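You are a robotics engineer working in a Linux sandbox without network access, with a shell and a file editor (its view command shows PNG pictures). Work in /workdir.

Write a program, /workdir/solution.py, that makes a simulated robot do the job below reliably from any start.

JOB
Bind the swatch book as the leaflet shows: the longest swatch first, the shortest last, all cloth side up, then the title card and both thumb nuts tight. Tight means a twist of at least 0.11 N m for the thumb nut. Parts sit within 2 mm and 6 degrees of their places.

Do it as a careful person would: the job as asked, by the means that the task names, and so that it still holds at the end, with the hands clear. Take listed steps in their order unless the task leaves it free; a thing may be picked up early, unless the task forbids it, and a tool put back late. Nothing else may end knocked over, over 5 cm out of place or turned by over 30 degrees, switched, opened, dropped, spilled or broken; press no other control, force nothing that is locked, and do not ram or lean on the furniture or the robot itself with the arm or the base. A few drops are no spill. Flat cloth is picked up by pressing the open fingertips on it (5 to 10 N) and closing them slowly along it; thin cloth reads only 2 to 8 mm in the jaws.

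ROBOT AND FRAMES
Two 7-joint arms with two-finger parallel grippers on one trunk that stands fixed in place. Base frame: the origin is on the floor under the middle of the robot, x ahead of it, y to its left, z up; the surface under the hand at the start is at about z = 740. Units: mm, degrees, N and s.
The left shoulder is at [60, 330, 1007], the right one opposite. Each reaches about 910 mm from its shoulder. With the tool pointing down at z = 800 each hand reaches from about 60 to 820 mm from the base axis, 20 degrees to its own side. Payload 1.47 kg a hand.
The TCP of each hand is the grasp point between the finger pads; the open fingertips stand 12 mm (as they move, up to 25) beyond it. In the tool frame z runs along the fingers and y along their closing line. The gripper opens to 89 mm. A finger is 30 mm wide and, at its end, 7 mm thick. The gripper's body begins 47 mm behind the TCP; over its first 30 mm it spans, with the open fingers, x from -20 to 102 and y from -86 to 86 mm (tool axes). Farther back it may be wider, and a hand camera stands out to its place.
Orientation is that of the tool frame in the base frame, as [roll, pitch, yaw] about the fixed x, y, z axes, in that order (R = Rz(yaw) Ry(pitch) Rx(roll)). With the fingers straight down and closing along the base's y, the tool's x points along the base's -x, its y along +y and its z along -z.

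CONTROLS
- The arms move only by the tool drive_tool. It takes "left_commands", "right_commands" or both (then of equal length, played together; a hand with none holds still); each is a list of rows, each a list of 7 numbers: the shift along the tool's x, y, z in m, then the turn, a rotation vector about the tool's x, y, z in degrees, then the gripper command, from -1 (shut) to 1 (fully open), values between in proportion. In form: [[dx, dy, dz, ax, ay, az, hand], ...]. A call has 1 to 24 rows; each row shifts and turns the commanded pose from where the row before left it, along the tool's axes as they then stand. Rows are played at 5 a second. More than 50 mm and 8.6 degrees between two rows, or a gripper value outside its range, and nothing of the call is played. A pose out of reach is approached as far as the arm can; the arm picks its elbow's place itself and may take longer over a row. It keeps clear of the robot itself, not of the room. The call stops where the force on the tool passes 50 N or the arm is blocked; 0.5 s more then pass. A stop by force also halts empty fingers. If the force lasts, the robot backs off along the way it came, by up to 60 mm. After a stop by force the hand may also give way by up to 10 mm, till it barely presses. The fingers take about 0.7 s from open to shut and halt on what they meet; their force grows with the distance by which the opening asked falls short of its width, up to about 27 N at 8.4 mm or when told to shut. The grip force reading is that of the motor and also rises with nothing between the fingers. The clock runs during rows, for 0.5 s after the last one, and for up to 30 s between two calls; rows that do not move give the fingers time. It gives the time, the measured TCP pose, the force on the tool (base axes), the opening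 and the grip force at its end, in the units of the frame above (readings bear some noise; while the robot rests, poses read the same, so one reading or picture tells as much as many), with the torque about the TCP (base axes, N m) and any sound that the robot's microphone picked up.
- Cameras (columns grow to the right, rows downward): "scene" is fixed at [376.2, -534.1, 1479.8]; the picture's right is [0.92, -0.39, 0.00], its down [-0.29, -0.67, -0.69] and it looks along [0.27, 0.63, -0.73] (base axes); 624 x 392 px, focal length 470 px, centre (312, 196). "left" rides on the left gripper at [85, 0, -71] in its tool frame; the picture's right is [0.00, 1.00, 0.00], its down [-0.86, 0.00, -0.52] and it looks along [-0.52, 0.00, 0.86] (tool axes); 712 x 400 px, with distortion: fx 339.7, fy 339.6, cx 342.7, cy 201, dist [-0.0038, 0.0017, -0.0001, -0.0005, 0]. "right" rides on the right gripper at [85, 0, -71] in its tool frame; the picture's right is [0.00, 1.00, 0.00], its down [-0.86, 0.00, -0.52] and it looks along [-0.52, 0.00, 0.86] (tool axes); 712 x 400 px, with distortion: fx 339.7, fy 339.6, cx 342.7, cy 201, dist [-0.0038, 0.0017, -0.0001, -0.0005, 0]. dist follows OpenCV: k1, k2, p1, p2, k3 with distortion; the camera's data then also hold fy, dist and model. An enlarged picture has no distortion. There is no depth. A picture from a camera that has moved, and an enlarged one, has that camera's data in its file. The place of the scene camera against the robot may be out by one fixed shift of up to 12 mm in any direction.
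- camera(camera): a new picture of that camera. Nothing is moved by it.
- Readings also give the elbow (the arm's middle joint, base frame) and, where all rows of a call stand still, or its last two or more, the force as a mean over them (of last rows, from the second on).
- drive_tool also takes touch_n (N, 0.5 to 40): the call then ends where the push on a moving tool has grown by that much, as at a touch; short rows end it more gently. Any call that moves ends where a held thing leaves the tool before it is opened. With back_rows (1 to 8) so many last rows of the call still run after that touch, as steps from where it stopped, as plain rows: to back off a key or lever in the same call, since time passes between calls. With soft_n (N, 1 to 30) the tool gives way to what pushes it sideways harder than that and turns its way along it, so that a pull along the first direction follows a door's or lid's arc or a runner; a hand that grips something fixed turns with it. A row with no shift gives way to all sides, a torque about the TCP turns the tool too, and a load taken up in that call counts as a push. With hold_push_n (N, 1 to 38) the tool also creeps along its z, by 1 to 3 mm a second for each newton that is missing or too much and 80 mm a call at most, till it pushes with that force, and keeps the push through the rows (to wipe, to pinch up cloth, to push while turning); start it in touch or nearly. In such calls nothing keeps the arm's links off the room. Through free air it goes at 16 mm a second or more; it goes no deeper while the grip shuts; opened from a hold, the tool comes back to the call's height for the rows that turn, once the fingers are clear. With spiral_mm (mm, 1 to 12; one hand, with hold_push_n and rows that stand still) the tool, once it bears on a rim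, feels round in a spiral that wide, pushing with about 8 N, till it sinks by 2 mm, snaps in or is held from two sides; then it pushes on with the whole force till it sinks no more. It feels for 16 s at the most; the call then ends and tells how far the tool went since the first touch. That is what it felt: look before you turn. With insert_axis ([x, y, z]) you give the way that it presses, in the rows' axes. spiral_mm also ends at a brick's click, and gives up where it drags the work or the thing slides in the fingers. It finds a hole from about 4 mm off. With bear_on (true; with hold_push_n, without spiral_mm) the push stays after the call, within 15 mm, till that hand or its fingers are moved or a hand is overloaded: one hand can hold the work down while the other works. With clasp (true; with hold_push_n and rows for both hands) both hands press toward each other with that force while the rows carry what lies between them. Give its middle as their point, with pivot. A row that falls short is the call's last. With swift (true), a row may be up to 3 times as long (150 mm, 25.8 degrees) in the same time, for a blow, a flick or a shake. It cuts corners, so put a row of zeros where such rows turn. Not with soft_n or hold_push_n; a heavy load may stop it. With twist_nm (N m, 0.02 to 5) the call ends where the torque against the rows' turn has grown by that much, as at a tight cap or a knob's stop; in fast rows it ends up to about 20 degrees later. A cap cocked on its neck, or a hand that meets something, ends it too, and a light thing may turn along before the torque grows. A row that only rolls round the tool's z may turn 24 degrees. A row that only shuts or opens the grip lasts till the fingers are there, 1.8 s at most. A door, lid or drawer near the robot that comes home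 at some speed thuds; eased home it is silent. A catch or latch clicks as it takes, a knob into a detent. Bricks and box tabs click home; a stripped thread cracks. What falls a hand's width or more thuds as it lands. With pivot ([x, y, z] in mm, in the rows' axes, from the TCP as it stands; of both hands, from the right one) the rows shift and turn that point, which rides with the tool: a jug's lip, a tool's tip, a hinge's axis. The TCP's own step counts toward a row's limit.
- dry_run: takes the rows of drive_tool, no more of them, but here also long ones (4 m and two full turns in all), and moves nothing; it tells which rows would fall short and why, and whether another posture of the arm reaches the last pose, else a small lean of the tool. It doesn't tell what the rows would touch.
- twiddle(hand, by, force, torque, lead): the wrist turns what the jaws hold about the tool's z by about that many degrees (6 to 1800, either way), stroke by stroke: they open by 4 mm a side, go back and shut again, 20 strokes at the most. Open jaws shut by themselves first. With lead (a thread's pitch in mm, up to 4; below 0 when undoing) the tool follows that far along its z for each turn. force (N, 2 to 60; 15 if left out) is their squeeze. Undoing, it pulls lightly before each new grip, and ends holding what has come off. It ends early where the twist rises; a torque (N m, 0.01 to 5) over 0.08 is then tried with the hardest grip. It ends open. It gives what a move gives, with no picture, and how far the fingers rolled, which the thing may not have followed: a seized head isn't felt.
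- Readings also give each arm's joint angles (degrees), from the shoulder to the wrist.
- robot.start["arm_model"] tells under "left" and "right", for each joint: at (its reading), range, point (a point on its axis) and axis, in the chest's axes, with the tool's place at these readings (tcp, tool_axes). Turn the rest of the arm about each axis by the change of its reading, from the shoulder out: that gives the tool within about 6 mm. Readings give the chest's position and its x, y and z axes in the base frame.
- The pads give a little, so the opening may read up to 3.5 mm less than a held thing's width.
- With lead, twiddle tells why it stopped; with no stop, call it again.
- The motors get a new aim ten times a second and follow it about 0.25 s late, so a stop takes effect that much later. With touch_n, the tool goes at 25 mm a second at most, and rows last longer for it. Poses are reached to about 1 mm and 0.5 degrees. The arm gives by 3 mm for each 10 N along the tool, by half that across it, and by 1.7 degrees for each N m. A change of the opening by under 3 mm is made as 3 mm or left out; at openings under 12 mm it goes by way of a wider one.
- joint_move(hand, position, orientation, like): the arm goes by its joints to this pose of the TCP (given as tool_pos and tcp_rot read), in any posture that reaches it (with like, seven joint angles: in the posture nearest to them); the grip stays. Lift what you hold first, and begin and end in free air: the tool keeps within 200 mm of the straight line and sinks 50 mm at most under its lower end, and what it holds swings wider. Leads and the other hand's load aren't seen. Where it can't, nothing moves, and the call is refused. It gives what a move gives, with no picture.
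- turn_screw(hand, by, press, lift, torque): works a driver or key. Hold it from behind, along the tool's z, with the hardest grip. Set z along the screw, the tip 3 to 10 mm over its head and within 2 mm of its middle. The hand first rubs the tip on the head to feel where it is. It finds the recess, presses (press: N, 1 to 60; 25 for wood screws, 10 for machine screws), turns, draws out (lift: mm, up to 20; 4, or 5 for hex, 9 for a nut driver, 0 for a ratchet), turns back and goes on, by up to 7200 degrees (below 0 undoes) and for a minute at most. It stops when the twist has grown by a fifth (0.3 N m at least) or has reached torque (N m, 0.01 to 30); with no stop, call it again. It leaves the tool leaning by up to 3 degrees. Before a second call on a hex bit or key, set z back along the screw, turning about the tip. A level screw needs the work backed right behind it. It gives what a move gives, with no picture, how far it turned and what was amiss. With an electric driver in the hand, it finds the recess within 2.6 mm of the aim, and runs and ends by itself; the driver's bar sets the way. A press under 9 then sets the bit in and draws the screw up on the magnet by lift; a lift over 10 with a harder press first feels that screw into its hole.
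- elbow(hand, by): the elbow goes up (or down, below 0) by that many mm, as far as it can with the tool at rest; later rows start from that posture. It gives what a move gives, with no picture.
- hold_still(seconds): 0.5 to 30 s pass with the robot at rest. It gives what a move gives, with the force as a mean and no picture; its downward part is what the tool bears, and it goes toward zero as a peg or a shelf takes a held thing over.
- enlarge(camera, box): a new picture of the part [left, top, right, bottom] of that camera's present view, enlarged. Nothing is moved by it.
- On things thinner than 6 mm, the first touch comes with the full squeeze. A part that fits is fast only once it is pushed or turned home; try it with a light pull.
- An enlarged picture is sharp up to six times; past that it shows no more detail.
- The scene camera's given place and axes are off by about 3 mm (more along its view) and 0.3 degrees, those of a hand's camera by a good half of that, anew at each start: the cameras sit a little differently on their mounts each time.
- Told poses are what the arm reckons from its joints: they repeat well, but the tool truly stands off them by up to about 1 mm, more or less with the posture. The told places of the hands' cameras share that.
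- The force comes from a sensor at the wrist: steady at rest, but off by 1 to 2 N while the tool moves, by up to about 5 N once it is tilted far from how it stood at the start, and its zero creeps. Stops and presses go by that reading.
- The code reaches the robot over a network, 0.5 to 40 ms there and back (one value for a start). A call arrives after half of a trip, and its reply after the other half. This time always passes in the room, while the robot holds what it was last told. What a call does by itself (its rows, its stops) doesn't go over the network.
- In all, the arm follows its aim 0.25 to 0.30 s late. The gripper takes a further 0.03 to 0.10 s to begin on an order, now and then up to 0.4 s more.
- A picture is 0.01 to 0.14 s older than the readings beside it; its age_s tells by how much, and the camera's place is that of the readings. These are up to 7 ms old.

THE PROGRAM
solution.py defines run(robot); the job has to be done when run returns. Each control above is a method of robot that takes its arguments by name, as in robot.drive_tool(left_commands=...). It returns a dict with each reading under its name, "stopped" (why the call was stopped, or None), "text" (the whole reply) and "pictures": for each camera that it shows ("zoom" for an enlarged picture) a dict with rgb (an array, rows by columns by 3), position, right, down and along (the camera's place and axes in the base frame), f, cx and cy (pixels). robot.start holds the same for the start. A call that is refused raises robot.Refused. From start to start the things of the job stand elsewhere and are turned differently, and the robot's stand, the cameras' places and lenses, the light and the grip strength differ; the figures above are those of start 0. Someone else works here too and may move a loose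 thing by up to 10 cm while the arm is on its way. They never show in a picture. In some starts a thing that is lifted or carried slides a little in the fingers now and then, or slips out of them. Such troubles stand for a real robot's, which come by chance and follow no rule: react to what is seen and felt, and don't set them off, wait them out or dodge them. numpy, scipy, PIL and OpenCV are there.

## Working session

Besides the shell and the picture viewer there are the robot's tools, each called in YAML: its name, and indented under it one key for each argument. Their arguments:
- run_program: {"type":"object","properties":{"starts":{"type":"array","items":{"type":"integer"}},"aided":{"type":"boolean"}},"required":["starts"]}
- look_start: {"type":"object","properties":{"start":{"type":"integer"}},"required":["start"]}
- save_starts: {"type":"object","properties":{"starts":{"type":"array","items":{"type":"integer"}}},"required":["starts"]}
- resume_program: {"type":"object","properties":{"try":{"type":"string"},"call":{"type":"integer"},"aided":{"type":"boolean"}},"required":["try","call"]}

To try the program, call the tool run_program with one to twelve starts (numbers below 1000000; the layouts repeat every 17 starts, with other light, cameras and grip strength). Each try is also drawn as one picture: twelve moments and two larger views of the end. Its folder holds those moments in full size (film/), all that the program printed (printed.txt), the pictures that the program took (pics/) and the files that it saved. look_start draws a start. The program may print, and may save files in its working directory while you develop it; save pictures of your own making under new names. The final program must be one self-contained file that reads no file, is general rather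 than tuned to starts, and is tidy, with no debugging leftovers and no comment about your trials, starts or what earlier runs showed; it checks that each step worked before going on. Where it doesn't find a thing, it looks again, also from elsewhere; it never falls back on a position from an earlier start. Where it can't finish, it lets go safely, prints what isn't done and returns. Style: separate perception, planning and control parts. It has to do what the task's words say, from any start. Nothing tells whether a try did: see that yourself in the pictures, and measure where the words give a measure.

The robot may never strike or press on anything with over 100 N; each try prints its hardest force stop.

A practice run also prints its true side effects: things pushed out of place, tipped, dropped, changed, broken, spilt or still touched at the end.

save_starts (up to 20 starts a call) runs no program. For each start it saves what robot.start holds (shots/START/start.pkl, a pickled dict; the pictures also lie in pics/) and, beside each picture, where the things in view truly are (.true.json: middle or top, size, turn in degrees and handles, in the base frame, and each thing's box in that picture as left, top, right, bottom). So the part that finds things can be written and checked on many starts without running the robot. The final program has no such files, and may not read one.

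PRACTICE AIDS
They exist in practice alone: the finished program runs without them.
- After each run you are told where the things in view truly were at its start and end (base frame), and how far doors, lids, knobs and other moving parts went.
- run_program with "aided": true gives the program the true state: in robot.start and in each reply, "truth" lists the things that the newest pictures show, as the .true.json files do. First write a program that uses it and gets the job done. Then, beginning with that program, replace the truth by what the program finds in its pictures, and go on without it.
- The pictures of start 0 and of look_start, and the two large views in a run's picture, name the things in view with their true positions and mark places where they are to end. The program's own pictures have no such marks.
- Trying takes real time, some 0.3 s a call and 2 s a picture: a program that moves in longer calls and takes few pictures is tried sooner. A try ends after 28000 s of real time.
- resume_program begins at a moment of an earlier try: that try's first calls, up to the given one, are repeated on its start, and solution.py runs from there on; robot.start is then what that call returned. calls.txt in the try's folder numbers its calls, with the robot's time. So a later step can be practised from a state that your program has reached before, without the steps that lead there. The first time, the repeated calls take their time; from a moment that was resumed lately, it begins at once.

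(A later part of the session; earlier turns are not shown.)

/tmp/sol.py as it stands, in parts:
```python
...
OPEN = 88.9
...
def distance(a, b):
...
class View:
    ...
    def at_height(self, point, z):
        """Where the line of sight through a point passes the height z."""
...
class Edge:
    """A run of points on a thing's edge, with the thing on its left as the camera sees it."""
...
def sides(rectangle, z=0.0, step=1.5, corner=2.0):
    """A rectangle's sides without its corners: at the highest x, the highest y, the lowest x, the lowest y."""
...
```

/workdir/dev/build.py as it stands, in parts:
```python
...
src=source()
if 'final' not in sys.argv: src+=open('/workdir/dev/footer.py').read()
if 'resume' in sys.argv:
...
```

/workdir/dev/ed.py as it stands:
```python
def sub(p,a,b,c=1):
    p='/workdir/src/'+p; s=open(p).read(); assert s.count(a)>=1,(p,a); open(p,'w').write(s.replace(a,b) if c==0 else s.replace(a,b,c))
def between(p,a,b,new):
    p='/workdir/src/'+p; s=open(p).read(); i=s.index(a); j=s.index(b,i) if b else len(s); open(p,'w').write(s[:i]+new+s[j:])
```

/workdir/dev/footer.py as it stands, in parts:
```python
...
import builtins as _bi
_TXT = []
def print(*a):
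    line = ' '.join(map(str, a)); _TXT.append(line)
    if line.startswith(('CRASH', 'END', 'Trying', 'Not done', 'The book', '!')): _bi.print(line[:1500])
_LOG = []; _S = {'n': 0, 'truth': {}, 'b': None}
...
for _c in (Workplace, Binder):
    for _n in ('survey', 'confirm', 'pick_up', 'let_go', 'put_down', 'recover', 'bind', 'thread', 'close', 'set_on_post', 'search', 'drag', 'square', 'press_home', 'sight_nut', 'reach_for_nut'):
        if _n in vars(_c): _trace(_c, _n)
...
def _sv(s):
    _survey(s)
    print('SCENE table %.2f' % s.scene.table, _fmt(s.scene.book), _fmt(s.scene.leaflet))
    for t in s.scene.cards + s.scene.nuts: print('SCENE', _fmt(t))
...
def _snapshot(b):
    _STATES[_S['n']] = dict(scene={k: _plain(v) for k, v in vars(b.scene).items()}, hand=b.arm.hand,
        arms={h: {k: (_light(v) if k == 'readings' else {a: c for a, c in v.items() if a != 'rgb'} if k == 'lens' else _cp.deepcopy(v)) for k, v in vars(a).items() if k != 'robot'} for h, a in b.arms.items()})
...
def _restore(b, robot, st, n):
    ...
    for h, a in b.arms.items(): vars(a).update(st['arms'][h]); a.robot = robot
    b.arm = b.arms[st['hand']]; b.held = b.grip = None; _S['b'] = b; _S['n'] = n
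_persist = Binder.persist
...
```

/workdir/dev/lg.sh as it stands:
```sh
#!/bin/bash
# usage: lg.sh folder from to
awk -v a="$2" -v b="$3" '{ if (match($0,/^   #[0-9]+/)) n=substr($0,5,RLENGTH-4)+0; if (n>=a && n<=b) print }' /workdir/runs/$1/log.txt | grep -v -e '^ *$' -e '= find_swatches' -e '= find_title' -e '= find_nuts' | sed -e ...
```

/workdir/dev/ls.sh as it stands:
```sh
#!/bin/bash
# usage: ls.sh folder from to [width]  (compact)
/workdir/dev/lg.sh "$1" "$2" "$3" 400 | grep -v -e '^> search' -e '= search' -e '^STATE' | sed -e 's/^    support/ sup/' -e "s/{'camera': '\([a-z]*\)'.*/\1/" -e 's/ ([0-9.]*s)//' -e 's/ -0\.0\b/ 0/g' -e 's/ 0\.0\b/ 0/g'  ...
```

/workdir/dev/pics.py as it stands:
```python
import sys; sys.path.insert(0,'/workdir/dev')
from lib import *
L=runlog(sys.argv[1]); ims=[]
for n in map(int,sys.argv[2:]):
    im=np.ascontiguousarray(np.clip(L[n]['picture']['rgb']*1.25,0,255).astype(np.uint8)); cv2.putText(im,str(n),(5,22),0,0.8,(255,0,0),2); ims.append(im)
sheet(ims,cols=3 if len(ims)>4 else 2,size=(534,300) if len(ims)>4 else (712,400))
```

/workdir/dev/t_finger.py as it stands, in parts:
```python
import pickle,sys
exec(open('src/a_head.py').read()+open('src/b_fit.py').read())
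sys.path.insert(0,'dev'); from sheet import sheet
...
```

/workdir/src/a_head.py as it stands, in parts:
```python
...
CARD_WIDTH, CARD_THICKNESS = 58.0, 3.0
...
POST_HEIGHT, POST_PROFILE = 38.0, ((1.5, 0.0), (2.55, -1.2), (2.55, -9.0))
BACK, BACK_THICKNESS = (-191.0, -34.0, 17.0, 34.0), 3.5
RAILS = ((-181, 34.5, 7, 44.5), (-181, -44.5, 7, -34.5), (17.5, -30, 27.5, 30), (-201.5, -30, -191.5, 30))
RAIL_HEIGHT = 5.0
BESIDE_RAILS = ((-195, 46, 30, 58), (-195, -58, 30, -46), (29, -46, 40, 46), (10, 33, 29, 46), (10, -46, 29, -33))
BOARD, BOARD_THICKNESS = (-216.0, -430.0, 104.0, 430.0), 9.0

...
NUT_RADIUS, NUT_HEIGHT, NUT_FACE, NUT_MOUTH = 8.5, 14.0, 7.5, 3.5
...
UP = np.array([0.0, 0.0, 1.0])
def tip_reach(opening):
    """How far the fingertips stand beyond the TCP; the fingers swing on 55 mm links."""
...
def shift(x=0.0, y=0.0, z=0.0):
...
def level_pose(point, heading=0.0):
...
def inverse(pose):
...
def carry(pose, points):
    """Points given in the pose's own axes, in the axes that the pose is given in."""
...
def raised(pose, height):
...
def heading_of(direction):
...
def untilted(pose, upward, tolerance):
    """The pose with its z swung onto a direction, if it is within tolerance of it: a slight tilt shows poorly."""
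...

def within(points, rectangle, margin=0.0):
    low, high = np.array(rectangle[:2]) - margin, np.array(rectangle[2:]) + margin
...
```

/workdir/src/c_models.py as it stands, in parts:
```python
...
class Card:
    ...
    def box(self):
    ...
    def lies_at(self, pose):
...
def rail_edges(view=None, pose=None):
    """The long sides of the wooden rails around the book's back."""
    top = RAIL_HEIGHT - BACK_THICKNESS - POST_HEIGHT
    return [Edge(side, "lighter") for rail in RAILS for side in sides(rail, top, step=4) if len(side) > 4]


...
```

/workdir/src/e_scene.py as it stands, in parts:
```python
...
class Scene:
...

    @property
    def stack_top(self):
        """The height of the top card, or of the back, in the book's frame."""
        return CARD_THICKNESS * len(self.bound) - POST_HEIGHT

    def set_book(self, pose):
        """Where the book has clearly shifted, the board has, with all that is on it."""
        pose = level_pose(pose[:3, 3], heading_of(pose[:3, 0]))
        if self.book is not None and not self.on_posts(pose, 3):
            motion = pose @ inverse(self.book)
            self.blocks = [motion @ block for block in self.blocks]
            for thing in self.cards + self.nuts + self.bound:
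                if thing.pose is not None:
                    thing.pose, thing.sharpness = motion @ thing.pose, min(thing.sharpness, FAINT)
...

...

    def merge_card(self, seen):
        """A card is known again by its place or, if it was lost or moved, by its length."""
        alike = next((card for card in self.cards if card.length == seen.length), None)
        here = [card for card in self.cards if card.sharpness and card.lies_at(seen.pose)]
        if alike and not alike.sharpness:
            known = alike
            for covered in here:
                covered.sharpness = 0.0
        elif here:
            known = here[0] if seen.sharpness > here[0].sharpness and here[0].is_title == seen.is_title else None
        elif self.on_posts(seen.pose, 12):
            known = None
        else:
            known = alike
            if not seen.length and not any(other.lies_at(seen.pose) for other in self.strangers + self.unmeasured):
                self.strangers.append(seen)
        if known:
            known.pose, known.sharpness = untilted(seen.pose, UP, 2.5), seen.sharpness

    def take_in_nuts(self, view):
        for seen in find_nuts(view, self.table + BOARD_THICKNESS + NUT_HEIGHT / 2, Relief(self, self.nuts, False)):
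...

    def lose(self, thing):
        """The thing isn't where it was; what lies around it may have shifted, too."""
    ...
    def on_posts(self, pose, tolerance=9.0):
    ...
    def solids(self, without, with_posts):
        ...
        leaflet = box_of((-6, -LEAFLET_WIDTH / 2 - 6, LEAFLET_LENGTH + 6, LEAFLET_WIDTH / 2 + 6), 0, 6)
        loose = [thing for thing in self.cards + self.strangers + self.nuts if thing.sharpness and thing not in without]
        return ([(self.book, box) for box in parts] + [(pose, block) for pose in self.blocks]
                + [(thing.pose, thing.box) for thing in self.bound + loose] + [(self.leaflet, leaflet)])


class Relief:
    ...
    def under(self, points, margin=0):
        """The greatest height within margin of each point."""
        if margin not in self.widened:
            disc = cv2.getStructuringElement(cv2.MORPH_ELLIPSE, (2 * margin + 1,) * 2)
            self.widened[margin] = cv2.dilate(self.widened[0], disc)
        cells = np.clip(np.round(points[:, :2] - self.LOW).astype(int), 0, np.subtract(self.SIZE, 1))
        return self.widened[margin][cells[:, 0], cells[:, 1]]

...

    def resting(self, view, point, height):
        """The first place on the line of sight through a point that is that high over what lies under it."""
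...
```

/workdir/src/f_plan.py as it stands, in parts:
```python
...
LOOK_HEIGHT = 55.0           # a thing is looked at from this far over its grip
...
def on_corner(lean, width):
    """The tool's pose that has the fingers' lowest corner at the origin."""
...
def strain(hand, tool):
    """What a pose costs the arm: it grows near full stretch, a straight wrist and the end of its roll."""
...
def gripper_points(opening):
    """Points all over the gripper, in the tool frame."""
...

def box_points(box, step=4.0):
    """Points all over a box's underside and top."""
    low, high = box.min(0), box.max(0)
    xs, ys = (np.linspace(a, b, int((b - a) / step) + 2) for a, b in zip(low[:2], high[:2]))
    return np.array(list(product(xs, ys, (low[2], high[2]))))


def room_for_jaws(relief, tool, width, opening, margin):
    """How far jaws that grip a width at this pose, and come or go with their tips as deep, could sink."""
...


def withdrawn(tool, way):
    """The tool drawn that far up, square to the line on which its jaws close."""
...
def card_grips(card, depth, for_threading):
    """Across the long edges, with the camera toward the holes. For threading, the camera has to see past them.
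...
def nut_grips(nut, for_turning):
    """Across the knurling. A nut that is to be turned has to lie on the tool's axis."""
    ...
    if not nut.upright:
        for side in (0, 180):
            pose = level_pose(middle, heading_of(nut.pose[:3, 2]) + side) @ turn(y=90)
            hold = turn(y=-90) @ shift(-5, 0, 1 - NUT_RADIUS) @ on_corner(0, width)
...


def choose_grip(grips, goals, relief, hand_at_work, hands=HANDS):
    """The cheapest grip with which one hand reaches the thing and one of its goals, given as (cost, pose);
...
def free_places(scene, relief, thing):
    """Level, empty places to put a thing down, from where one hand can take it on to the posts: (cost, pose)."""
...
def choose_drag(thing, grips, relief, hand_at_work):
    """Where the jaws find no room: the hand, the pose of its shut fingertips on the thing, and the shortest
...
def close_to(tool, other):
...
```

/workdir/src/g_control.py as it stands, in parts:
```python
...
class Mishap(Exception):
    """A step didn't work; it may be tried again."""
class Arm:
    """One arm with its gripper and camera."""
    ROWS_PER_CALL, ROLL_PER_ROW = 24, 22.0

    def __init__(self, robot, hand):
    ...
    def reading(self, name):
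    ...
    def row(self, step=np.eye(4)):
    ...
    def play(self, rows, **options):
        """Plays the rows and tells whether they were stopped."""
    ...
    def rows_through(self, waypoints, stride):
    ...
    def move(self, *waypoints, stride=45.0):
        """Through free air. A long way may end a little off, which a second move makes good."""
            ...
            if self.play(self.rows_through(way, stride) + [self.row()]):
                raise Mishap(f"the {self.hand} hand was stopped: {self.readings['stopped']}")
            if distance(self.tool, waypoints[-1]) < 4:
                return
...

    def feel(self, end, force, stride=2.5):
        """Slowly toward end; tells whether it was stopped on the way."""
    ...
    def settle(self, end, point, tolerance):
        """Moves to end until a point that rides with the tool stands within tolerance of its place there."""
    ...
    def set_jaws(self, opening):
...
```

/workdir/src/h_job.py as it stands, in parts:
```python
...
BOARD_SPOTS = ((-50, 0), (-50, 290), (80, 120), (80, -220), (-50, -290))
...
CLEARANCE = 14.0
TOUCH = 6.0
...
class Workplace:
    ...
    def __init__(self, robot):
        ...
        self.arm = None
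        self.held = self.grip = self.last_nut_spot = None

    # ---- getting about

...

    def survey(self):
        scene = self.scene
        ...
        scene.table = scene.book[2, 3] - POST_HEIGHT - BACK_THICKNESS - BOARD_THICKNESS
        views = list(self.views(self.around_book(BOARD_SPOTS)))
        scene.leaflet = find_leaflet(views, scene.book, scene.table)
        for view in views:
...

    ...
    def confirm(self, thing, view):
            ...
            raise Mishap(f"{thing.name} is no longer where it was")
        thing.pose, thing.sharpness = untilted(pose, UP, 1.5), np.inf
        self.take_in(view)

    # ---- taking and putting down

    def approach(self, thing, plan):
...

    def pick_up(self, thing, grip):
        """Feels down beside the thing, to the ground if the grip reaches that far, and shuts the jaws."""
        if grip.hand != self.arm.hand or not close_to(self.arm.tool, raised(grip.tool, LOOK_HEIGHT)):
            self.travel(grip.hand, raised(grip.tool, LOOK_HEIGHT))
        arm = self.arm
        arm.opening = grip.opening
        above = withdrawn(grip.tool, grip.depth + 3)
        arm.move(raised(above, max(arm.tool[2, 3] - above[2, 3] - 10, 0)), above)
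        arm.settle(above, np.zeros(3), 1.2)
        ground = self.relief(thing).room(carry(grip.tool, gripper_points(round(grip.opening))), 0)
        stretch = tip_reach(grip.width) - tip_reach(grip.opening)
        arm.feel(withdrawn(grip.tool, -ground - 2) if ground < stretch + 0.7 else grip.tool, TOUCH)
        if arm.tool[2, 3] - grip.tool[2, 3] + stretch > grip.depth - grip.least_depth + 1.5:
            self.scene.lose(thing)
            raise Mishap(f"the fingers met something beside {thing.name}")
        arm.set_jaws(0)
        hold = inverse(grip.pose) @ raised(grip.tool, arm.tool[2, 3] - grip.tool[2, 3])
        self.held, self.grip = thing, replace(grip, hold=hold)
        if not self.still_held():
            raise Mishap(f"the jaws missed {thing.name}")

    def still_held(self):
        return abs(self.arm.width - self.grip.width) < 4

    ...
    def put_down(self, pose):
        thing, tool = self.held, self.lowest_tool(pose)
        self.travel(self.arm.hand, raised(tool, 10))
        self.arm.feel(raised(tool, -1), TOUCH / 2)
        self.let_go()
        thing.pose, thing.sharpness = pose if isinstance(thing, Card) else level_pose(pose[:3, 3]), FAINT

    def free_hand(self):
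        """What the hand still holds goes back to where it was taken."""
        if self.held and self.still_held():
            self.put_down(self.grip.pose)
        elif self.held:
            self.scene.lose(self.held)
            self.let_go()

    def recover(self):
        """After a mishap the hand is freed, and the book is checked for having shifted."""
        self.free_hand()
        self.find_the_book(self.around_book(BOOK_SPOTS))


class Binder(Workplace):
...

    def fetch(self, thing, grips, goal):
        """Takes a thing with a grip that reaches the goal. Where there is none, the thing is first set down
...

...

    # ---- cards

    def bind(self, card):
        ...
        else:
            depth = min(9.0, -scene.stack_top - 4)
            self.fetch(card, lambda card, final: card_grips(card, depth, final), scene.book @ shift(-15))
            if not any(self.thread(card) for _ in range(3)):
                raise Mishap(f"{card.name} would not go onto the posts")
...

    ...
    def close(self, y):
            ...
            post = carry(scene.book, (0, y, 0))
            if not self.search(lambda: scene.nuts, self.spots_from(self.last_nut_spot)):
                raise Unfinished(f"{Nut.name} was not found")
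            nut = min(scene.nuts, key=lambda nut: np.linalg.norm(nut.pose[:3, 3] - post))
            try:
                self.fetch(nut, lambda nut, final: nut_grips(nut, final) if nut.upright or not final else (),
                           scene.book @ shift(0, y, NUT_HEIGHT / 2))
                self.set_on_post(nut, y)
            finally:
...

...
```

View /workdir/pics/m.png

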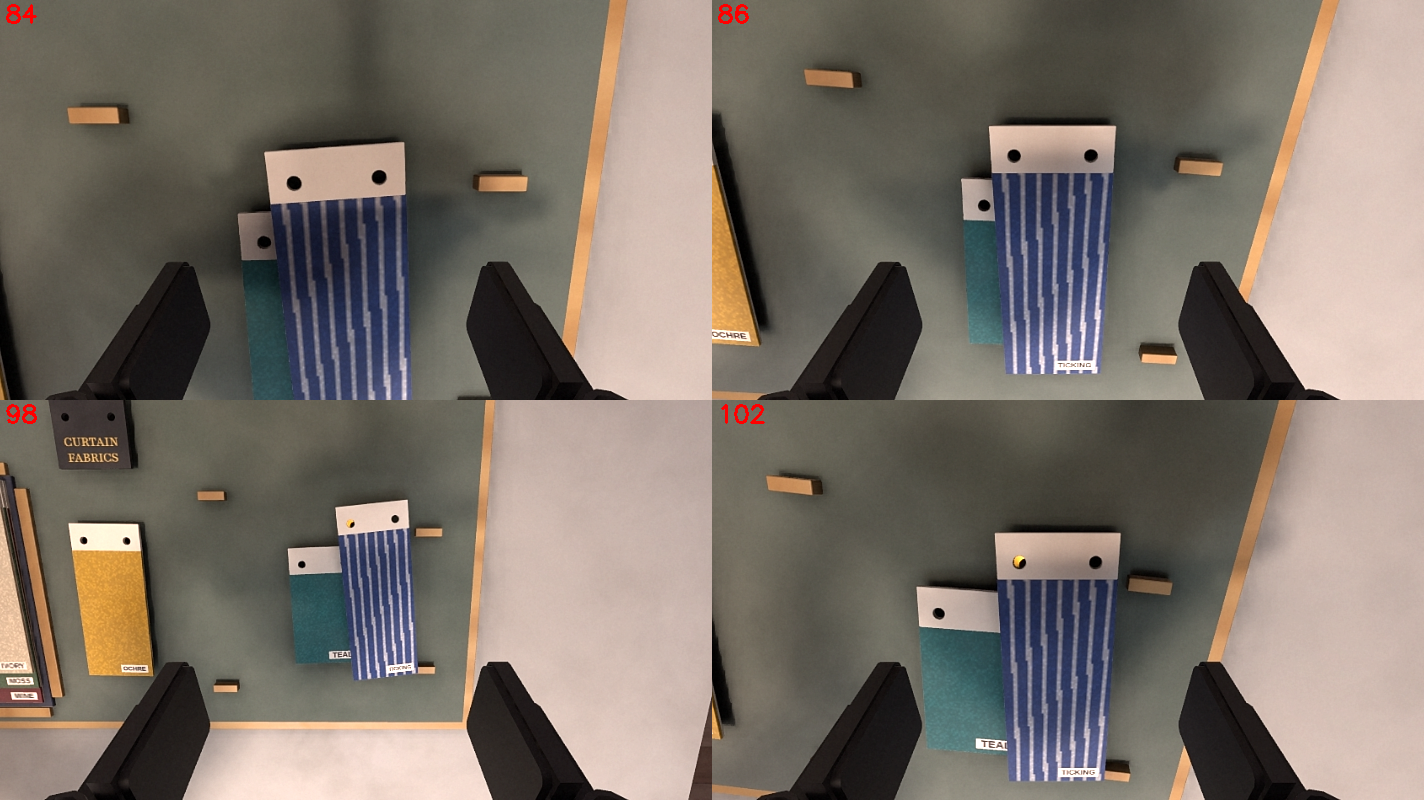

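```bash
cd /workdir && python - <<'E'
import sys; sys.path.insert(0,'dev')
from ed import *
# --- scene
between('e_scene.py','    def merge_card(self, seen):','    def take_in_nuts','''    def merge_card(self, seen):
        """A card is known again by its place or, if it was lost or moved, by its length."""
        alike = next((card for card in self.cards if card.length == seen.length), None)
        here = [card for card in self.cards if card.sharpness and card.lies_at(seen.pose)]
        if alike and not alike.sharpness:
            known = alike
        elif here:
            known = here[0] if seen.sharpness > here[0].sharpness and here[0].is_title == seen.is_title else None
        elif self.on_posts(seen.pose, 12):
            known = None
        else:
            known = alike
            if not seen.length and not any(other.lies_at(seen.pose) for other in self.strangers + self.unmeasured):
                self.strangers.append(seen)
        if known:
            known.pose, known.sharpness = untilted(seen.pose, UP, 2.5), seen.sharpness

''')
sub('e_scene.py','''    def set_book(self, pose):''','''    @property
    def loose(self):
        return [thing for thing in self.cards + self.strangers + self.nuts if thing.sharpness]

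    def lying_on(self, pose, rectangle):
        """The loose things that reach over a rectangle of a pose's xy plane."""
        def reaches_over(thing):
            points = carry(inverse(pose) @ thing.pose, box_points(thing.box))
            return (within(points, rectangle, -2) & (points[:, 2] > CARD_THICKNESS / 2)).any()

        return [thing for thing in self.cards + self.nuts if thing.sharpness and reaches_over(thing)]

    def set_book(self, pose):''')
sub('e_scene.py','''        loose = [thing for thing in self.cards + self.strangers + self.nuts if thing.sharpness and thing not in without]
''','''        loose = [thing for thing in self.loose if thing not in without]
''')
sub('e_scene.py','''        """The greatest height within margin of each point."""
        if margin not in self.widened:
            disc = cv2.getStructuringElement(cv2.MORPH_ELLIPSE, (2 * margin + 1,) * 2)
            self.widened[margin] = cv2.dilate(self.widened[0], disc)
''','''        """The greatest height within margin of each point; with a margin below 0, the least."""
        if margin not in self.widened:
            disc = cv2.getStructuringElement(cv2.MORPH_ELLIPSE, (2 * abs(margin) + 1,) * 2)
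            self.widened[margin] = (cv2.dilate if margin > 0 else cv2.erode)(self.widened[0], disc)
''')
sub('e_scene.py','''    def resting(self, view, point, height):''','''    def settled(self, view, pose, box):
        """A pose that seems to hover or sink in a little, slid along the line of sight until it touches."""
        gap = self.room(carry(pose, box_points(box, 2)), -2)
        point = view.at_height(pose[:3, 3], pose[2, 3] - gap * (abs(gap) < 2.5))
        return shift(*point - pose[:3, 3]) @ pose

    def resting(self, view, point, height):''')
# box_points moves to the pose helpers
between('f_plan.py','def box_points(box, step=4.0):','def room_for_jaws','')
sub('a_head.py','def within(points','''def box_points(box, step=4.0):
    """Points all over a box's underside and top."""
    low, high = box.min(0), box.max(0)
    xs, ys = (np.linspace(a, b, int((b - a) / step) + 2) for a, b in zip(low[:2], high[:2]))
    return np.array(list(product(xs, ys, (low[2], high[2]))))


def within(points''')
sub('a_head.py','RAIL_HEIGHT = 5.0\n','RAIL_HEIGHT = 5.0\nRAIL_TOP = RAIL_HEIGHT - BACK_THICKNESS - POST_HEIGHT\n')
sub('c_models.py','''    top = RAIL_HEIGHT - BACK_THICKNESS - POST_HEIGHT
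    return [Edge(side, "lighter") for rail in RAILS for side in sides(rail, top, step=4) if len(side) > 4]''','''    return [Edge(side, "lighter") for rail in RAILS for side in sides(rail, RAIL_TOP, step=4) if len(side) > 4]''')
# --- control
sub('g_control.py','    ROWS_PER_CALL, ROLL_PER_ROW = 24, 22.0\n','    ROWS_PER_CALL, ROLL_PER_ROW, BUMP = 24, 22.0, 8.0\n')
sub('g_control.py','''                raise Mishap(f"the {self.hand} hand was stopped: {self.readings['stopped']}")
''','''                lost = "left the tool" in self.readings["stopped"]
                raise Mishap(f"the {self.hand} hand " + ("lost its load" if lost else "was stopped on its way"))
            if np.linalg.norm(self.reading("force")) > self.BUMP:
                self.play(self.rows_through([raised(self.tool, 25)], 12))
                raise Mishap(f"the {self.hand} hand met something on its way")
''')
# --- job
sub('h_job.py','''        self.held = self.grip = self.last_nut_spot = None
''','''        self.held = self.grip = self.last_nut_spot = None
        self.height_error = 0.0                # by which the fingers find things higher than the camera
''')
sub('h_job.py','''    def survey(self):''','''    def feel_rails(self):
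        """The fingertips touch both rails, which tells their height better than a picture."""
        arm, opening = self.arm, 2 * RAILS[0][1] + 1
        tool = self.scene.book @ shift(-60, 0, RAIL_TOP) @ on_corner(10, opening)
        arm.opening = opening
        arm.move(raised(tool, 45), raised(tool, 7))
        if arm.feel(raised(tool, -5), TOUCH / 2, 1.0):
            self.height_error = np.clip(arm.tool[2, 3] - tool[2, 3], -2.5, 2.5)
        arm.move(raised(tool, 60))

    def survey(self):''')
sub('h_job.py','''        views = list(self.views(self.around_book(BOARD_SPOTS)))
''','''        self.feel_rails()
        views = list(self.views(self.around_book(BOARD_SPOTS)))
''')
sub('h_job.py','''        thing.pose, thing.sharpness = untilted(pose, UP, 1.5), np.inf
        self.take_in(view)
''','''        thing.pose, thing.sharpness = untilted(pose, UP, 1.5), np.inf
        self.take_in(view)
        if isinstance(thing, Card):
            thing.pose = self.relief(thing).settled(view, thing.pose, thing.box)
''')
between('h_job.py','    def pick_up(self, thing, grip):','    def still_held','''    def pick_up(self, thing, grip):
        """Feels down beside the thing, to firm ground if the grip reaches that far, and shuts the jaws."""
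        if grip.hand != self.arm.hand or not close_to(self.arm.tool, raised(grip.tool, LOOK_HEIGHT)):
            self.travel(grip.hand, raised(grip.tool, LOOK_HEIGHT))
        arm, tool = self.arm, raised(grip.tool, self.height_error)
        fingers = carry(grip.tool, gripper_points(round(grip.opening)))
        room, ground = (self.relief(*without).room(fingers, 0) for without in ([thing], self.scene.loose))
        stretch = tip_reach(grip.width) - tip_reach(grip.opening)
        above = withdrawn(tool, grip.depth + 3)
        arm.opening = grip.opening
        arm.move(raised(above, max(arm.tool[2, 3] - above[2, 3] - 10, 0)), above)
        arm.settle(above, np.zeros(3), 1.2)
        arm.feel(withdrawn(tool, -ground - 1) if ground < stretch + 0.7 and ground <= room else tool, TOUCH)
        if arm.tool[2, 3] - tool[2, 3] + stretch > grip.depth - grip.least_depth + 1.5 + stretch * (ground > room):
            self.scene.lose(thing)
            raise Mishap(f"the fingers met something beside {thing.name}")
        arm.set_jaws(0)
        hold = inverse(grip.pose) @ raised(grip.tool, arm.tool[2, 3] - tool[2, 3])
        self.held, self.grip = thing, replace(grip, hold=hold)
        if not self.still_held():
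            raise Mishap(f"the jaws missed {thing.name}")

''')
sub('h_job.py','''        self.travel(self.arm.hand, raised(tool, 10))
        self.arm.feel(raised(tool, -1), TOUCH / 2)
''','''        self.travel(self.arm.hand, raised(tool, CLEARANCE))
        self.arm.feel(raised(tool, self.height_error - 1), TOUCH / 2)
''')
between('h_job.py','    def free_hand(self):','    def recover','''    def free_hand(self):
        """What the hand still holds goes to a free place, or else back to where it was taken."""
        if self.held and self.still_held():
            places = free_places(self.scene, self.relief(), self.held) + [(99, self.grip.pose)]
            with suppress(Mishap):
                self.put_down(min(places, key=lambda at: at[0] + strain(self.arm.hand, at[1] @ self.grip.hold))[1])
        if self.held:
            self.scene.lose(self.held)
            self.let_go()

''')
between('h_job.py','    def fetch(self, thing, grips, goal):','    # ---- cards','''    def take_or_shift(self, thing, goal=None):
        """Takes a thing with a grip that reaches the goal, and tells so. Where there is none, it sets the thing
        down at a free place or slides it to where the jaws find room."""
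        def grips(thing, final):
            if isinstance(thing, Card):
                return card_grips(thing, min(9.0, -self.scene.stack_top - 4), final)
            return nut_grips(thing, final)

        def plan():
            relief, hand = self.relief(thing), self.arm.hand
            direct = goal is not None and choose_grip(grips(thing, True), [(0, goal)], relief, hand)
            return direct or choose_grip(grips(thing, False), free_places(self.scene, relief, thing), relief, hand)

        grip = self.approach(thing, plan)
        if not grip:
            slide = choose_drag(thing, lambda moved: grips(moved, False), self.relief(thing), self.arm.hand)
            if not slide:
                raise Mishap(f"there is no room to take {thing.name}")
            self.drag(thing, *slide)
            return False
        self.pick_up(thing, grip)
        if grip.goal is not goal:
            self.put_down(grip.goal)
        return grip.goal is goal

    def fetch(self, thing, goal):
        """Gets a thing into a hand that reaches the goal, after clearing away what would be in its way."""
        for _ in range(6):
            obstacle = self.scene.obstacle_to(thing)
            if obstacle:
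                self.take_or_shift(obstacle)
            elif self.take_or_shift(thing, goal):
                return
        raise Mishap(f"no hand brings {thing.name} to the posts")

''')
sub('e_scene.py','''    def set_book(self, pose):''','''    def obstacle_to(self, thing):
        """The next thing to clear away from the stack, or from a card that is to go there; None if all is clear."""
        def on_top_of(thing):
            return self.lying_on(thing.pose, thing.rectangle) if isinstance(thing, Card) else []

        area = thing.rectangle if isinstance(thing, Card) else self.bound[-1].rectangle
        on_stack = [other for other in self.lying_on(self.book @ shift(z=self.stack_top), area) if other is not thing]
        obstacle = next(iter(on_top_of(thing) + on_stack), None)
        return next(iter(on_top_of(obstacle)), obstacle)

    def set_book(self, pose):''')
sub('h_job.py','''            depth = min(9.0, -scene.stack_top - 4)
            self.fetch(card, lambda card, final: card_grips(card, depth, final), scene.book @ shift(-15))
''','''            self.fetch(card, scene.book @ shift(-15))
''')
sub('h_job.py','''                self.fetch(nut, lambda nut, final: nut_grips(nut, final) if nut.upright or not final else (),
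                           scene.book @ shift(0, y, NUT_HEIGHT / 2))
''','''                self.fetch(nut, scene.book @ shift(0, y, NUT_HEIGHT / 2))
''')
sub('h_job.py','''            if not self.search(lambda: scene.nuts, self.spots_from(self.last_nut_spot)):
                raise''','''            self.search(lambda: len(scene.nuts + scene.closed_posts) > 1, self.spots_from(self.last_nut_spot))
            if not scene.nuts:
                raise''')
sub('f_plan.py','''        for side in (0, 180):
            pose = level_pose(middle, heading_of(nut.pose''','''        for side in () if for_turning else (0, 180):
            pose = level_pose(middle, heading_of(nut.pose''')
E
grep -n "def pick_up" -A24 src/h_job.py | sed -n 12,16p
```

```text
210-        arm.settle(above, np.zeros(3), 1.2)
211-        arm.feel(withdrawn(tool, -ground - 1) if ground < stretch + 0.7 and ground <= room else tool, TOUCH)
212-        if arm.tool[2, 3] - tool[2, 3] + stretch > grip.depth - grip.least_depth + 1.5 + stretch * (ground > room):
213-            self.scene.lose(thing)
214-            raise Mishap(f"the fingers met something beside {thing.name}")
```

```bash
cd /workdir && python - <<'E'
import sys; sys.path.insert(0,'dev')
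from ed import *
sub('h_job.py','''        arm.feel(withdrawn(tool, -ground - 1) if ground < stretch + 0.7 and ground <= room else tool, TOUCH)
        if arm.tool[2, 3] - tool[2, 3] + stretch > grip.depth - grip.least_depth + 1.5 + stretch * (ground > room):
''','''        touched = arm.feel(withdrawn(tool, -ground - 1) if ground < stretch + 0.7 and ground <= room else tool, TOUCH)
        if touched and arm.tool[2, 3] - tool[2, 3] + stretch > grip.depth - grip.least_depth + 1.5:
''')
s=open('dev/footer.py').read()
s=s.replace("'sight_nut', 'reach_for_nut')","'sight_nut', 'reach_for_nut', 'take_or_shift')")
s=s.replace("print('SCENE table %.2f' % s.scene.table,","print('SCENE table %.2f err %.2f' % (s.scene.table, s.height_error),")
s=s.replace("hand=b.arm.hand,","hand=b.arm.hand, err=b.height_error,").replace("b.held = b.grip = None;","b.held = b.grip = None; b.height_error = st.get('err', 0);")
s=s.replace("if line.startswith(('CRASH', 'END', 'Trying', 'Not done', 'The book', '!')): _bi.print(line[:1500])","""if line.startswith('Trying'): _TR.append('#%d %s' % (_S['n'], line[14:-1].replace('the ', '').replace(' swatch', '')))
    if line.startswith(('CRASH', 'END', 'Not done', '!')): _bi.print(line[:1500] + (' | ' + '; '.join(_TR) if line.startswith('END') else ''))""").replace("_TXT = []","_TXT = []; _TR = []")
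open('dev/footer.py','w').write(s)
E
cat > dev/x_drop.py <<'E'
# practice harness: lets go of the load at a random point of some carries
_P_CARD, _P_NUT, _NUTS = 0.55, 0.0, False
_travel = Workplace.travel
def _tr(s, hand, tool):
    rng = _S.setdefault('rng', np.random.default_rng(int(abs(s.arm.robot.start['left_tool_pos'][0] * 1000 + s.arm.robot.start['right_tool_pos'][1] * 10))))
    count = _S.setdefault('drops', {})
    key = s.held.name if isinstance(s.held, Card) else 'nut%d' % len(s.scene.closed_posts)
    if s.held and distance(s.arm.tool, tool) > 60 and count.get(key, 0) < 2 and rng.random() < (_P_CARD if isinstance(s.held, Card) else _P_NUT):
        count[key] = count.get(key, 0) + 1
        arm = s.arm
        def move(*waypoints, stride=45.0):
            del arm.move
            rows = arm.rows_through(waypoints, stride)[:23]
            k = int(rng.integers(max(1, len(rows) - 7), len(rows) + 1))
            rows = (rows + [arm.row()])[:k + 1]
            for r in rows[-2:]: r[6] = 2 * (s.grip.width + 12) / OPEN - 1
            arm.play(rows); arm.set_jaws(0)
            print('FORCED', key, 'row', k)
            raise Mishap('DROP ' + key[4:7])
        arm.move = move
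    return _travel(s, hand, tool)
Workplace.travel = _tr
if not _NUTS: Binder.close = lambda s, y: None
E
python dev/build.py dev/x_drop.py
```

```text
1891 lines
```

run_program:
  starts: [13,2,5,6]

```text
start 13: the program ran to its end; ended at 210 s after 102 calls; force stops 0; side effects: none; picture: runs/021_start13/film.png
truly, at the start (base frame, mm): red swatch middle [584.0, -18.0, 758.0], turned -88.0 degrees; green swatch middle [592.0, 476.0, 758.0], turned -91.0 degrees; cream swatch middle [590.0, 294.0, 758.0], turned -89.0 degrees; blue swatch middle [578.0, -197.0, 758.0], turned -88.0 degrees; yellow swatch middle [576.0, 75.0, 758.0], turned -91.0 degrees; purple swatch middle [574.0, 564.0, 758.0], turned -89.0 degrees; teal swatch middle [572.0, -107.0, 758.0], turned -88.0 degrees; orange swatch middle [525.0, 385.0, 758.0], turned -91.0 degrees; pink swatch middle [663.0, 384.0, 758.0], turned -89.0 degrees; title card middle [712.0, 74.0, 758.0], turned -90.0 degrees; thumb nut middle [584.0, -323.0, 747.0], turned -37.0 degrees; thumb nut middle [851.0, -104.0, 747.0], turned 167.0 degrees; book back middle [578.0, 184.0, 770.0], turned -90.0 degrees; swatch work board middle [609.0, 184.0, 748.0], turned -90.0 degrees
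truly, at the end (base frame, mm): red swatch middle [552.0, 115.0, 756.0], turned -90.0 degrees; green swatch middle [593.0, 480.0, 758.0], turned -91.0 degrees; cream swatch middle [592.0, 298.0, 758.0], turned -89.0 degrees; blue swatch middle [581.0, -193.0, 758.0], turned -88.0 degrees; yellow swatch middle [578.0, 81.0, 760.0], turned -90.0 degrees; purple swatch middle [575.0, 568.0, 758.0], turned -89.0 degrees; teal swatch middle [575.0, -103.0, 758.0], turned -88.0 degrees; orange swatch middle [527.0, 389.0, 758.0], turned -91.0 degrees; pink swatch middle [665.0, 389.0, 758.0], turned -89.0 degrees; title card middle [715.0, 79.0, 758.0], turned -90.0 degrees; thumb nut middle [584.0, -323.0, 747.0], turned -37.0 degrees; thumb nut middle [851.0, -104.0, 747.0], turned 167.0 degrees
Not done, because the jaws missed the 198 mm swatch. Left to do: bind the 198 mm swatch, bind the 182 mm swatch, bind the 166 mm swatch, bind the 150 mm swatch, bind the 134 mm swatch, bind the 118 mm swatch, bind the 102 mm swatch, bind the 86 mm swatch, bind the 70 mm swatch, bind the title card, make the right nut tight, make the left nut tight.
END 102 calls | #34 DROP 198; #47 DROP 198; #55 there is no room to take 198 mm; #69 there is no room to take 198 mm; #73 there is no room to take 198 mm; #79 198 mm is no longer where it was; #88 jaws missed title card; #98 jaws missed 198 mm

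start 2: the program ran to its end; ended at 176 s after 104 calls; force stops 0; side effects: none; picture: runs/021_start2/film.png
truly, at the start (base frame, mm): red swatch middle [584.0, -68.0, 758.0], turned -88.0 degrees; green swatch middle [592.0, 426.0, 758.0], turned -91.0 degrees; cream swatch middle [590.0, 244.0, 758.0], turned -89.0 degrees; blue swatch middle [578.0, -247.0, 758.0], turned -88.0 degrees; yellow swatch middle [576.0, 25.0, 758.0], turned -91.0 degrees; purple swatch middle [574.0, 514.0, 758.0], turned -89.0 degrees; teal swatch middle [572.0, -157.0, 758.0], turned -88.0 degrees; orange swatch middle [525.0, 335.0, 758.0], turned -91.0 degrees; pink swatch middle [663.0, 334.0, 758.0], turned -89.0 degrees; title card middle [712.0, 24.0, 758.0], turned -90.0 degrees; thumb nut middle [669.0, -289.0, 756.0], turned -101.0 degrees; thumb nut middle [587.0, -295.0, 756.0], turned -107.0 degrees; book back middle [578.0, 134.0, 770.0], turned -90.0 degrees; swatch work board middle [609.0, 134.0, 748.0], turned -90.0 degrees
truly, at the end (base frame, mm): red swatch middle [581.0, 141.0, 782.0], turned 78.0 degrees; green swatch middle [593.0, 412.0, 758.0], turned -91.0 degrees; cream swatch middle [591.0, 230.0, 758.0], turned -90.0 degrees; blue swatch middle [577.0, -261.0, 758.0], turned -89.0 degrees; yellow swatch middle [576.0, 12.0, 758.0], turned -91.0 degrees; purple swatch middle [575.0, 500.0, 758.0], turned -90.0 degrees; teal swatch middle [571.0, -170.0, 758.0], turned -89.0 degrees; orange swatch middle [526.0, 321.0, 758.0], turned -91.0 degrees; pink swatch middle [664.0, 320.0, 758.0], turned -90.0 degrees; title card middle [712.0, 10.0, 758.0], turned -90.0 degrees; thumb nut middle [668.0, -303.0, 756.0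], turned -101.0 degrees; thumb nut middle [586.0, -308.0, 756.0], turned -107.0 degrees
Not done, because the 198 mm swatch was not found. Left to do: bind the 198 mm swatch, bind the 182 mm swatch, bind the 166 mm swatch, bind the 150 mm swatch, bind the 134 mm swatch, bind the 118 mm swatch, bind the 102 mm swatch, bind the 86 mm swatch, bind the 70 mm swatch, bind the title card, make the right nut tight, make the left nut tight.
END 104 calls | #33 DROP 198; #50 198 mm slipped out of jaws

start 5: the program ran to its end; ended at 415 s after 215 calls; force stops 0; side effects: none; picture: runs/021_start5/film.png
truly, at the start (base frame, mm): red swatch middle [584.0, 82.0, 758.0], turned -88.0 degrees; green swatch middle [592.0, 576.0, 758.0], turned -91.0 degrees; cream swatch middle [590.0, 394.0, 758.0], turned -89.0 degrees; blue swatch middle [578.0, -97.0, 758.0], turned -88.0 degrees; yellow swatch middle [576.0, 175.0, 758.0], turned -91.0 degrees; purple swatch middle [574.0, 664.0, 758.0], turned -89.0 degrees; teal swatch middle [572.0, -7.0, 758.0], turned -88.0 degrees; orange swatch middle [525.0, 485.0, 758.0], turned -91.0 degrees; pink swatch middle [663.0, 484.0, 758.0], turned -89.0 degrees; title card middle [712.0, 174.0, 758.0], turned -90.0 degrees; thumb nut middle [665.0, -17.0, 756.0], turned 27.0 degrees; thumb nut middle [450.0, 168.0, 756.0], turned -58.0 degrees; book back middle [578.0, 284.0, 770.0], turned -90.0 degrees; swatch work board middle [609.0, 284.0, 748.0], turned -90.0 degrees
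truly, at the end (base frame, mm): red swatch middle [580.0, 283.0, 754.0], turned -90.0 degrees; green swatch middle [588.0, 280.0, 757.0], turned -88.0 degrees; cream swatch middle [595.0, 283.0, 760.0], turned -90.0 degrees; blue swatch middle [573.0, 105.0, 750.0], turned -90.0 degrees; yellow swatch middle [576.0, 175.0, 758.0], turned -91.0 degrees; purple swatch middle [574.0, 664.0, 758.0], turned -89.0 degrees; teal swatch middle [572.0, -7.0, 758.0], turned -88.0 degrees; orange swatch middle [532.0, 485.0, 758.0], turned -92.0 degrees; pink swatch middle [670.0, 484.0, 758.0], turned -92.0 degrees; title card middle [712.0, 174.0, 758.0], turned -90.0 degrees; thumb nut middle [665.0, -17.0, 756.0], turned 27.0 degrees; book back middle [578.0, 283.0, 770.0], turned -90.0 degrees; swatch work board middle [609.0, 284.0, 748.0], turned -90.0 degrees
Not done, because there is no room to take the 150 mm swatch. Left to do: bind the 150 mm swatch, bind the 134 mm swatch, bind the 118 mm swatch, bind the 102 mm swatch, bind the 86 mm swatch, bind the 70 mm swatch, bind the title card, make the right nut tight, make the left nut tight.
END 215 calls | #47 DROP 182; #60 DROP 182; #115 DROP 166; #126 jaws missed 166 mm; #159 left hand fell short of its aim; #168 DROP 150; #194 there is no room to take 150 mm; #198 there is no room to take 150 mm; #202 there is no room to take 150 mm; #206 there is no room to take 150 mm; #210 there is no room to take 150 mm; #214 there is no room to take 150 mm

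start 6: the program ran to its end; ended at 419 s after 284 calls; force stops 0; side effects: none; picture: runs/021_start6/film.png
truly, at the start (base frame, mm): red swatch middle [584.0, -118.0, 758.0], turned -88.0 degrees; green swatch middle [592.0, 375.0, 758.0], turned -91.0 degrees; cream swatch middle [590.0, 194.0, 758.0], turned -90.0 degrees; blue swatch middle [578.0, -297.0, 758.0], turned -88.0 degrees; yellow swatch middle [576.0, -25.0, 758.0], turned -91.0 degrees; purple swatch middle [574.0, 464.0, 758.0], turned -90.0 degrees; teal swatch middle [572.0, -207.0, 758.0], turned -88.0 degrees; orange swatch middle [525.0, 285.0, 758.0], turned -91.0 degrees; pink swatch middle [663.0, 284.0, 758.0], turned -89.0 degrees; title card middle [712.0, -26.0, 758.0], turned -90.0 degrees; thumb nut middle [664.0, -329.0, 756.0], turned 87.0 degrees; thumb nut middle [742.0, -263.0, 756.0], turned 58.0 degrees; book back middle [578.0, 84.0, 770.0], turned -90.0 degrees; swatch work board middle [609.0, 84.0, 748.0], turned -90.0 degrees
truly, at the end (base frame, mm): red swatch middle [580.0, 83.0, 754.0], turned -90.0 degrees; green swatch middle [535.0, 191.0, 757.0], turned -91.0 degrees; cream swatch middle [566.0, 212.0, 758.0], turned -91.0 degrees; blue swatch middle [578.0, -297.0, 758.0], turned -88.0 degrees; yellow swatch middle [576.0, -25.0, 758.0], turned -91.0 degrees; purple swatch middle [574.0, 464.0, 758.0], turned -89.0 degrees; teal swatch middle [572.0, -207.0, 758.0], turned -88.0 degrees; orange swatch middle [525.0, 285.0, 758.0], turned -91.0 degrees; pink swatch middle [663.0, 284.0, 758.0], turned -89.0 degrees; title card middle [712.0, -26.0, 758.0], turned -90.0 degrees; thumb nut middle [664.0, -329.0, 756.0],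 turned 87.0 degrees
Not done, because the left hand fell short of its aim. Left to do: bind the 182 mm swatch, bind the 166 mm swatch, bind the 150 mm swatch, bind the 134 mm swatch, bind the 118 mm swatch, bind the 102 mm swatch, bind the 86 mm swatch, bind the 70 mm swatch, bind the title card, make the right nut tight, make the left nut tight.
END 284 calls | #36 DROP 198; #65 DROP 182; #108 jaws missed 182 mm; #164 182 mm is no longer where it was; #182 182 mm doesn't lie on stack; #197 182 mm is no longer where it was; #217 182 mm doesn't lie on stack; #249 182 mm doesn't lie on stack; #283 left hand fell short of its aim
```

```bash
cd /workdir && grep 'SCENE table' runs/021*/log.txt | cut -c1-70; dev/ls.sh 021_start13 32 102 170 | grep -v -e '^> recover' -e '^> let_go' -e 'find_book' -e '^   #[0-9]* left [0-9]* t.*w 88' | cut -c1-170 | head -90; python dev/pics.py 021_start13 38 42 51 55 69 77 79 85 95
```

```text
runs/021_start13/log.txt:SCENE table 739.20 err -0.74 <663.99 183.85 7
runs/021_start2/log.txt:SCENE table 740.00 err -1.24 <663.83 134.79 79
runs/021_start5/log.txt:SCENE table 740.27 err -1.01 <664.08 283.63 79
runs/021_start6/log.txt:SCENE table 739.90 err -0.94 <663.32 83.95 790

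   #32 left 2 t51.7 [636.0, -18.1, 772.7] [-179.7, -5.8, 1.8] F [0.1, -0.1, -0.2] w 57.9  
  = take_or_shift  -> True
> thread Card(198 <668.91 -16.46 759.20|-0.0 0 1.5>)
   #33 left 4 t53.2 [604.6, 49.5, 796.1] [180.0, -6.1, 0.9] F [0.3, 0, -0.3] w 69.9  
   #34 left 2 t54.8 [604.5, 49.8, 796.6] [-180.0, -6.0, 1.1] F [0.2, 0, -0.2] w 0  
FORCED the 198 mm swatch row 3
Trying again: DROP 198.
   #35 left 2 t56.3 [604.5, 49.8, 796.6] [-180.0, -6.0, 1.1] F [0.2, 0, -0.3] w 72.0  
   #36 left 2 t57.4 [604.7, 49.2, 837.1] [-180.0, -6.1, 1.1] F [0.3, -0.1, -0.4] w 72.0  
   #38 camera left
  = locate <666.38 182.46 789.70|0.0 0 0> 5 -> <665.55 183.83 789.56|0.0 -0.1 0> sup 0.94
> bind Card(198 <637.81 50.44 782.36|0.0 0 1.1>)
   #40 camera left
> take_or_shift Card(198 <637.80 -13.59 759.20|0.0 0 1.5>) <648.99 183.85 789.70|0.0 0 0>
   #42 camera left
> confirm Card(198 <637.80 -13.59 759.20|0.0 0 1.5>) .
  = locate <637.80 -13.59 759.20|0.0 0 1.5> 9 -> <637.13 -14.89 751.33|-0.0 2.6 1.5> sup 1.00
> pick_up Card(198 <637.63 -14.86 752.99|-0.0 2.6 1.5>) Grip(left tool<604.98 -15.68 770.47|180.0 -3.4 1.5> d6.9 o72 c2.5 goal<648.99 183.85 789.70|0.0 0 0>)
   #43 left 3 t66.0 [604.5, -15.1, 779.2] [-179.9, -3.4, 1.6] F [0.4, -0.1, -0.1] w 72.0  
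   #44 left {'touch_n': 6.0} t68.0 [605.4, -16.5, 766.6] [-179.9, -3.5, 1.1] F [-0.1, 0.1, 1.7] w 72.0  
   #45 left 2 t69.9 [606.1, -16.3, 770.3] [-180.0, -3.6, 1.1] F [0.4, 0.4, 6.2] w 57.9  
  = take_or_shift  -> True
> thread Card(198 <637.63 -14.86 752.99|-0.0 2.6 1.5>)
   #46 left 7 t72.6 [601.5, 183.3, 785.2] [-179.9, -5.8, 0.1] F [0.2, 0.1, -0.3] w 69.9  
   #47 left 2 t75.0 [601.0, 184.3, 784.9] [-179.9, -5.8, 0.1] F [0.3, 0.1, -0.2] w 0  
FORCED the 198 mm swatch row 6
Trying again: DROP 198.
   #48 left 2 t76.5 [601.0, 184.4, 784.9] [-179.9, -5.8, 0.1] F [0.3, 0.1, -0.2] w 72.0  
   #49 left 2 t77.5 [600.9, 184.8, 825.7] [-179.9, -5.9, 0.1] F [0.2, 0.2, -0.3] w 72.0  
   #51 camera left
  = locate <665.07 185.56 789.70|0.0 0 0> 5 -> <665.33 183.86 789.61|0.0 0 -0.1> sup 0.93
> bind Card(198 <634.38 184.39 768.24|0.1 0.2 0.1>)
   #53 camera left
> take_or_shift Card(198 <634.18 108.86 759.20|0.0 0 1.4>) <648.99 183.85 789.70|0.0 0 0>
   #55 camera left
> confirm Card(198 <634.18 108.86 759.20|0.0 0 1.4>) .
  = locate <634.18 108.86 759.20|0.0 0 1.4> 9 -> <633.72 109.44 756.94|-12.5 0 1.5> sup 1.00
  = choose_drag Card(198 <633.72 109.44 756.94|-12.5 0 1.5>) left -> None
Trying again: there is no room to take the 198 mm swatch.
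   #57 camera left
  = locate <664.51 182.76 789.70|0.0 0 0> 5 -> <665.56 183.93 789.62|-0.0 0 0> sup 1.00
> bind Card(198 <633.72 109.44 756.94|-12.5 0 1.5>)
> take_or_shift Card(198 <633.72 109.44 756.94|-12.5 0 1.5>)
   #59 camera left
> confirm Card(198 <633.72 109.44 756.94|-12.5 0 1.5>) .
  = locate <633.72 109.44 756.94|-12.5 0 1.5> 9 -> <633.78 109.67 757.03|-13.0 0.1 1.5> sup 1.00
  = choose_drag Card(198 <633.78 109.67 757.03|-13.0 0.1 1.5>) left -> [left, <548.82 107.13 781.64|180.0 0 0>, .]
> drag Card(198 <633.78 109.67 757.03|-13.0 0.1 1.5>) left <548.82 107.13 781.64|180.0 0 0> .
   #61 left 2 t115.0 [548.7, 107.4, 827.2] [-179.8, 0.2, -0.1] F [0.5, 0.1, 0] w 0  
   #62 left 2 t115.9 [549.0, 107.4, 787.4] [179.8, -0.1, -0.1] F [0.5, -0.1, -0.1] w 0  
   #63 left {'touch_n': 3.0} t117.3 [549.5, 107.0, 782.5] [179.7, -0.1, -0.1] F [0.3, 0.1, 1.2] w 0 STOP row 4 (left hand): the force on the tool changed by as much as wa
   #64 left {'hold_push_n': 6.0} t119.7 [524.5, 107.5, 781.8] [179.7, -0.5, 0.1] F [3.1, 1.1, 4.3] w 0  
   #65 left 2 t120.6 [521.4, 106.4, 818.5] [180.0, -0.2, 0.2] F [0.4, 0, -0.1] w 0  
   #66 left 2 t121.5 [524.2, 107.9, 821.5] [179.6, -0.4, 0.1] F [0.5, 0, 0] w 0  
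  = take_or_shift  -> False
> take_or_shift Card(198 <605.78 109.67 757.03|-13.0 0.1 1.5>) <648.99 183.85 789.70|0.0 0 0>
   #68 right 21 t130.6 [566.7, 110.6, 813.4] [179.8, -19.9, 0.1] F [0.2, -1.2, 0.2] w 88.8  
   #69 camera right
> confirm Card(198 <605.78 109.67 757.03|-13.0 0.1 1.5>) .
  = locate <605.78 109.67 757.03|-13.0 0.1 1.5> 9 -> <611.46 107.74 757.99|-8.9 -0.9 1.2> sup 0.68
  = choose_drag Card(198 <611.46 107.74 757.99|-8.9 -0.9 1.2>) right -> None
Trying again: there is no room to take the 198 mm swatch.
   #70 right 7 t148.5 [534.4, 183.3, 945.9] [-179.6, -30.0, 0] F [-0.1, -1.5, 0.2] w 88.8  
   #71 camera right
  = locate <667.12 184.70 789.70|0.0 0 0> 5 -> <665.86 184.65 789.76|0.0 0 0> sup 1.00
> bind Card(198 <611.46 107.74 757.99|-8.9 -0.9 1.2>)
> take_or_shift Card(198 <611.46 107.74 757.99|-8.9 -0.9 1.2>)
   #72 right 7 t151.3 [573.6, 107.0, 814.2] [179.7, -19.8, 0.1] F [0.2, -1.3, 0.2] w 88.8  
   #73 camera right
> confirm Card(198 <611.46 107.74 757.99|-8.9 -0.9 1.2>) .
  = locate <611.46 107.74 757.99|-8.9 -0.9 1.2> 9 -> <611.15 107.63 757.21|-7.7 -1.0 1.1> sup 0.82
  = choose_drag Card(198 <611.15 107.63 757.21|-7.7 -1.0 1.1>) right -> None
Trying again: there is no room to take the 198 mm swatch.
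   #74 right 7 t169.9 [534.1, 184.2, 946.5] [-179.8, -30.1, -0.2] F [0.1, -1.5, -0.1] w 88.8  
   #75 camera right
  = locate <665.76 184.87 789.70|0.0 0 0> 5 -> <666.06 184.39 789.63|0.0 0 0> sup 1.00
> bind Card(198 <611.15 107.63 757.21|-7.7 -1.0 1.1>)
> take_or_shift Card(198 <611.15 107.63 757.21|-7.7 -1.0 1.1>)
   #76 right 7 t172.8 [573.0, 107.7, 813.5] [179.9, -20.2, 0.1] F [-0.2, -1.1, -0.1] w 88.8  
   #77 camera right
> confirm Card(198 <611.15 107.63 757.21|-7.7 -1.0 1.1>) .
  = locate <611.15 107.63 757.21|-7.7 -1.0 1.1> 9 -> <611.12 109.77 765.69|-10.4 2.5 0.6> sup 0.76
   #78 right 5 t175.2 [546.8, 109.7, 835.2] [174.9, -3.4, 1.2] F [0.3, -0.3, -0.2] w 88.8  
   #79 camera right
> confirm Card(198 <611.12 109.77 765.69|-10.4 2.5 0.6>) .
  = locate <611.12 109.77 765.69|-10.4 2.5 0.6> 9 -> None sup 0.60
Trying again: the 198 mm swatch is no longer where it was.
   #80 right 5 t177.2 [534.3, 184.2, 945.7] [-179.9, -29.9, -0.2] F [0.0, -1.4, 0] w 88.8  
   #81 camera right
```

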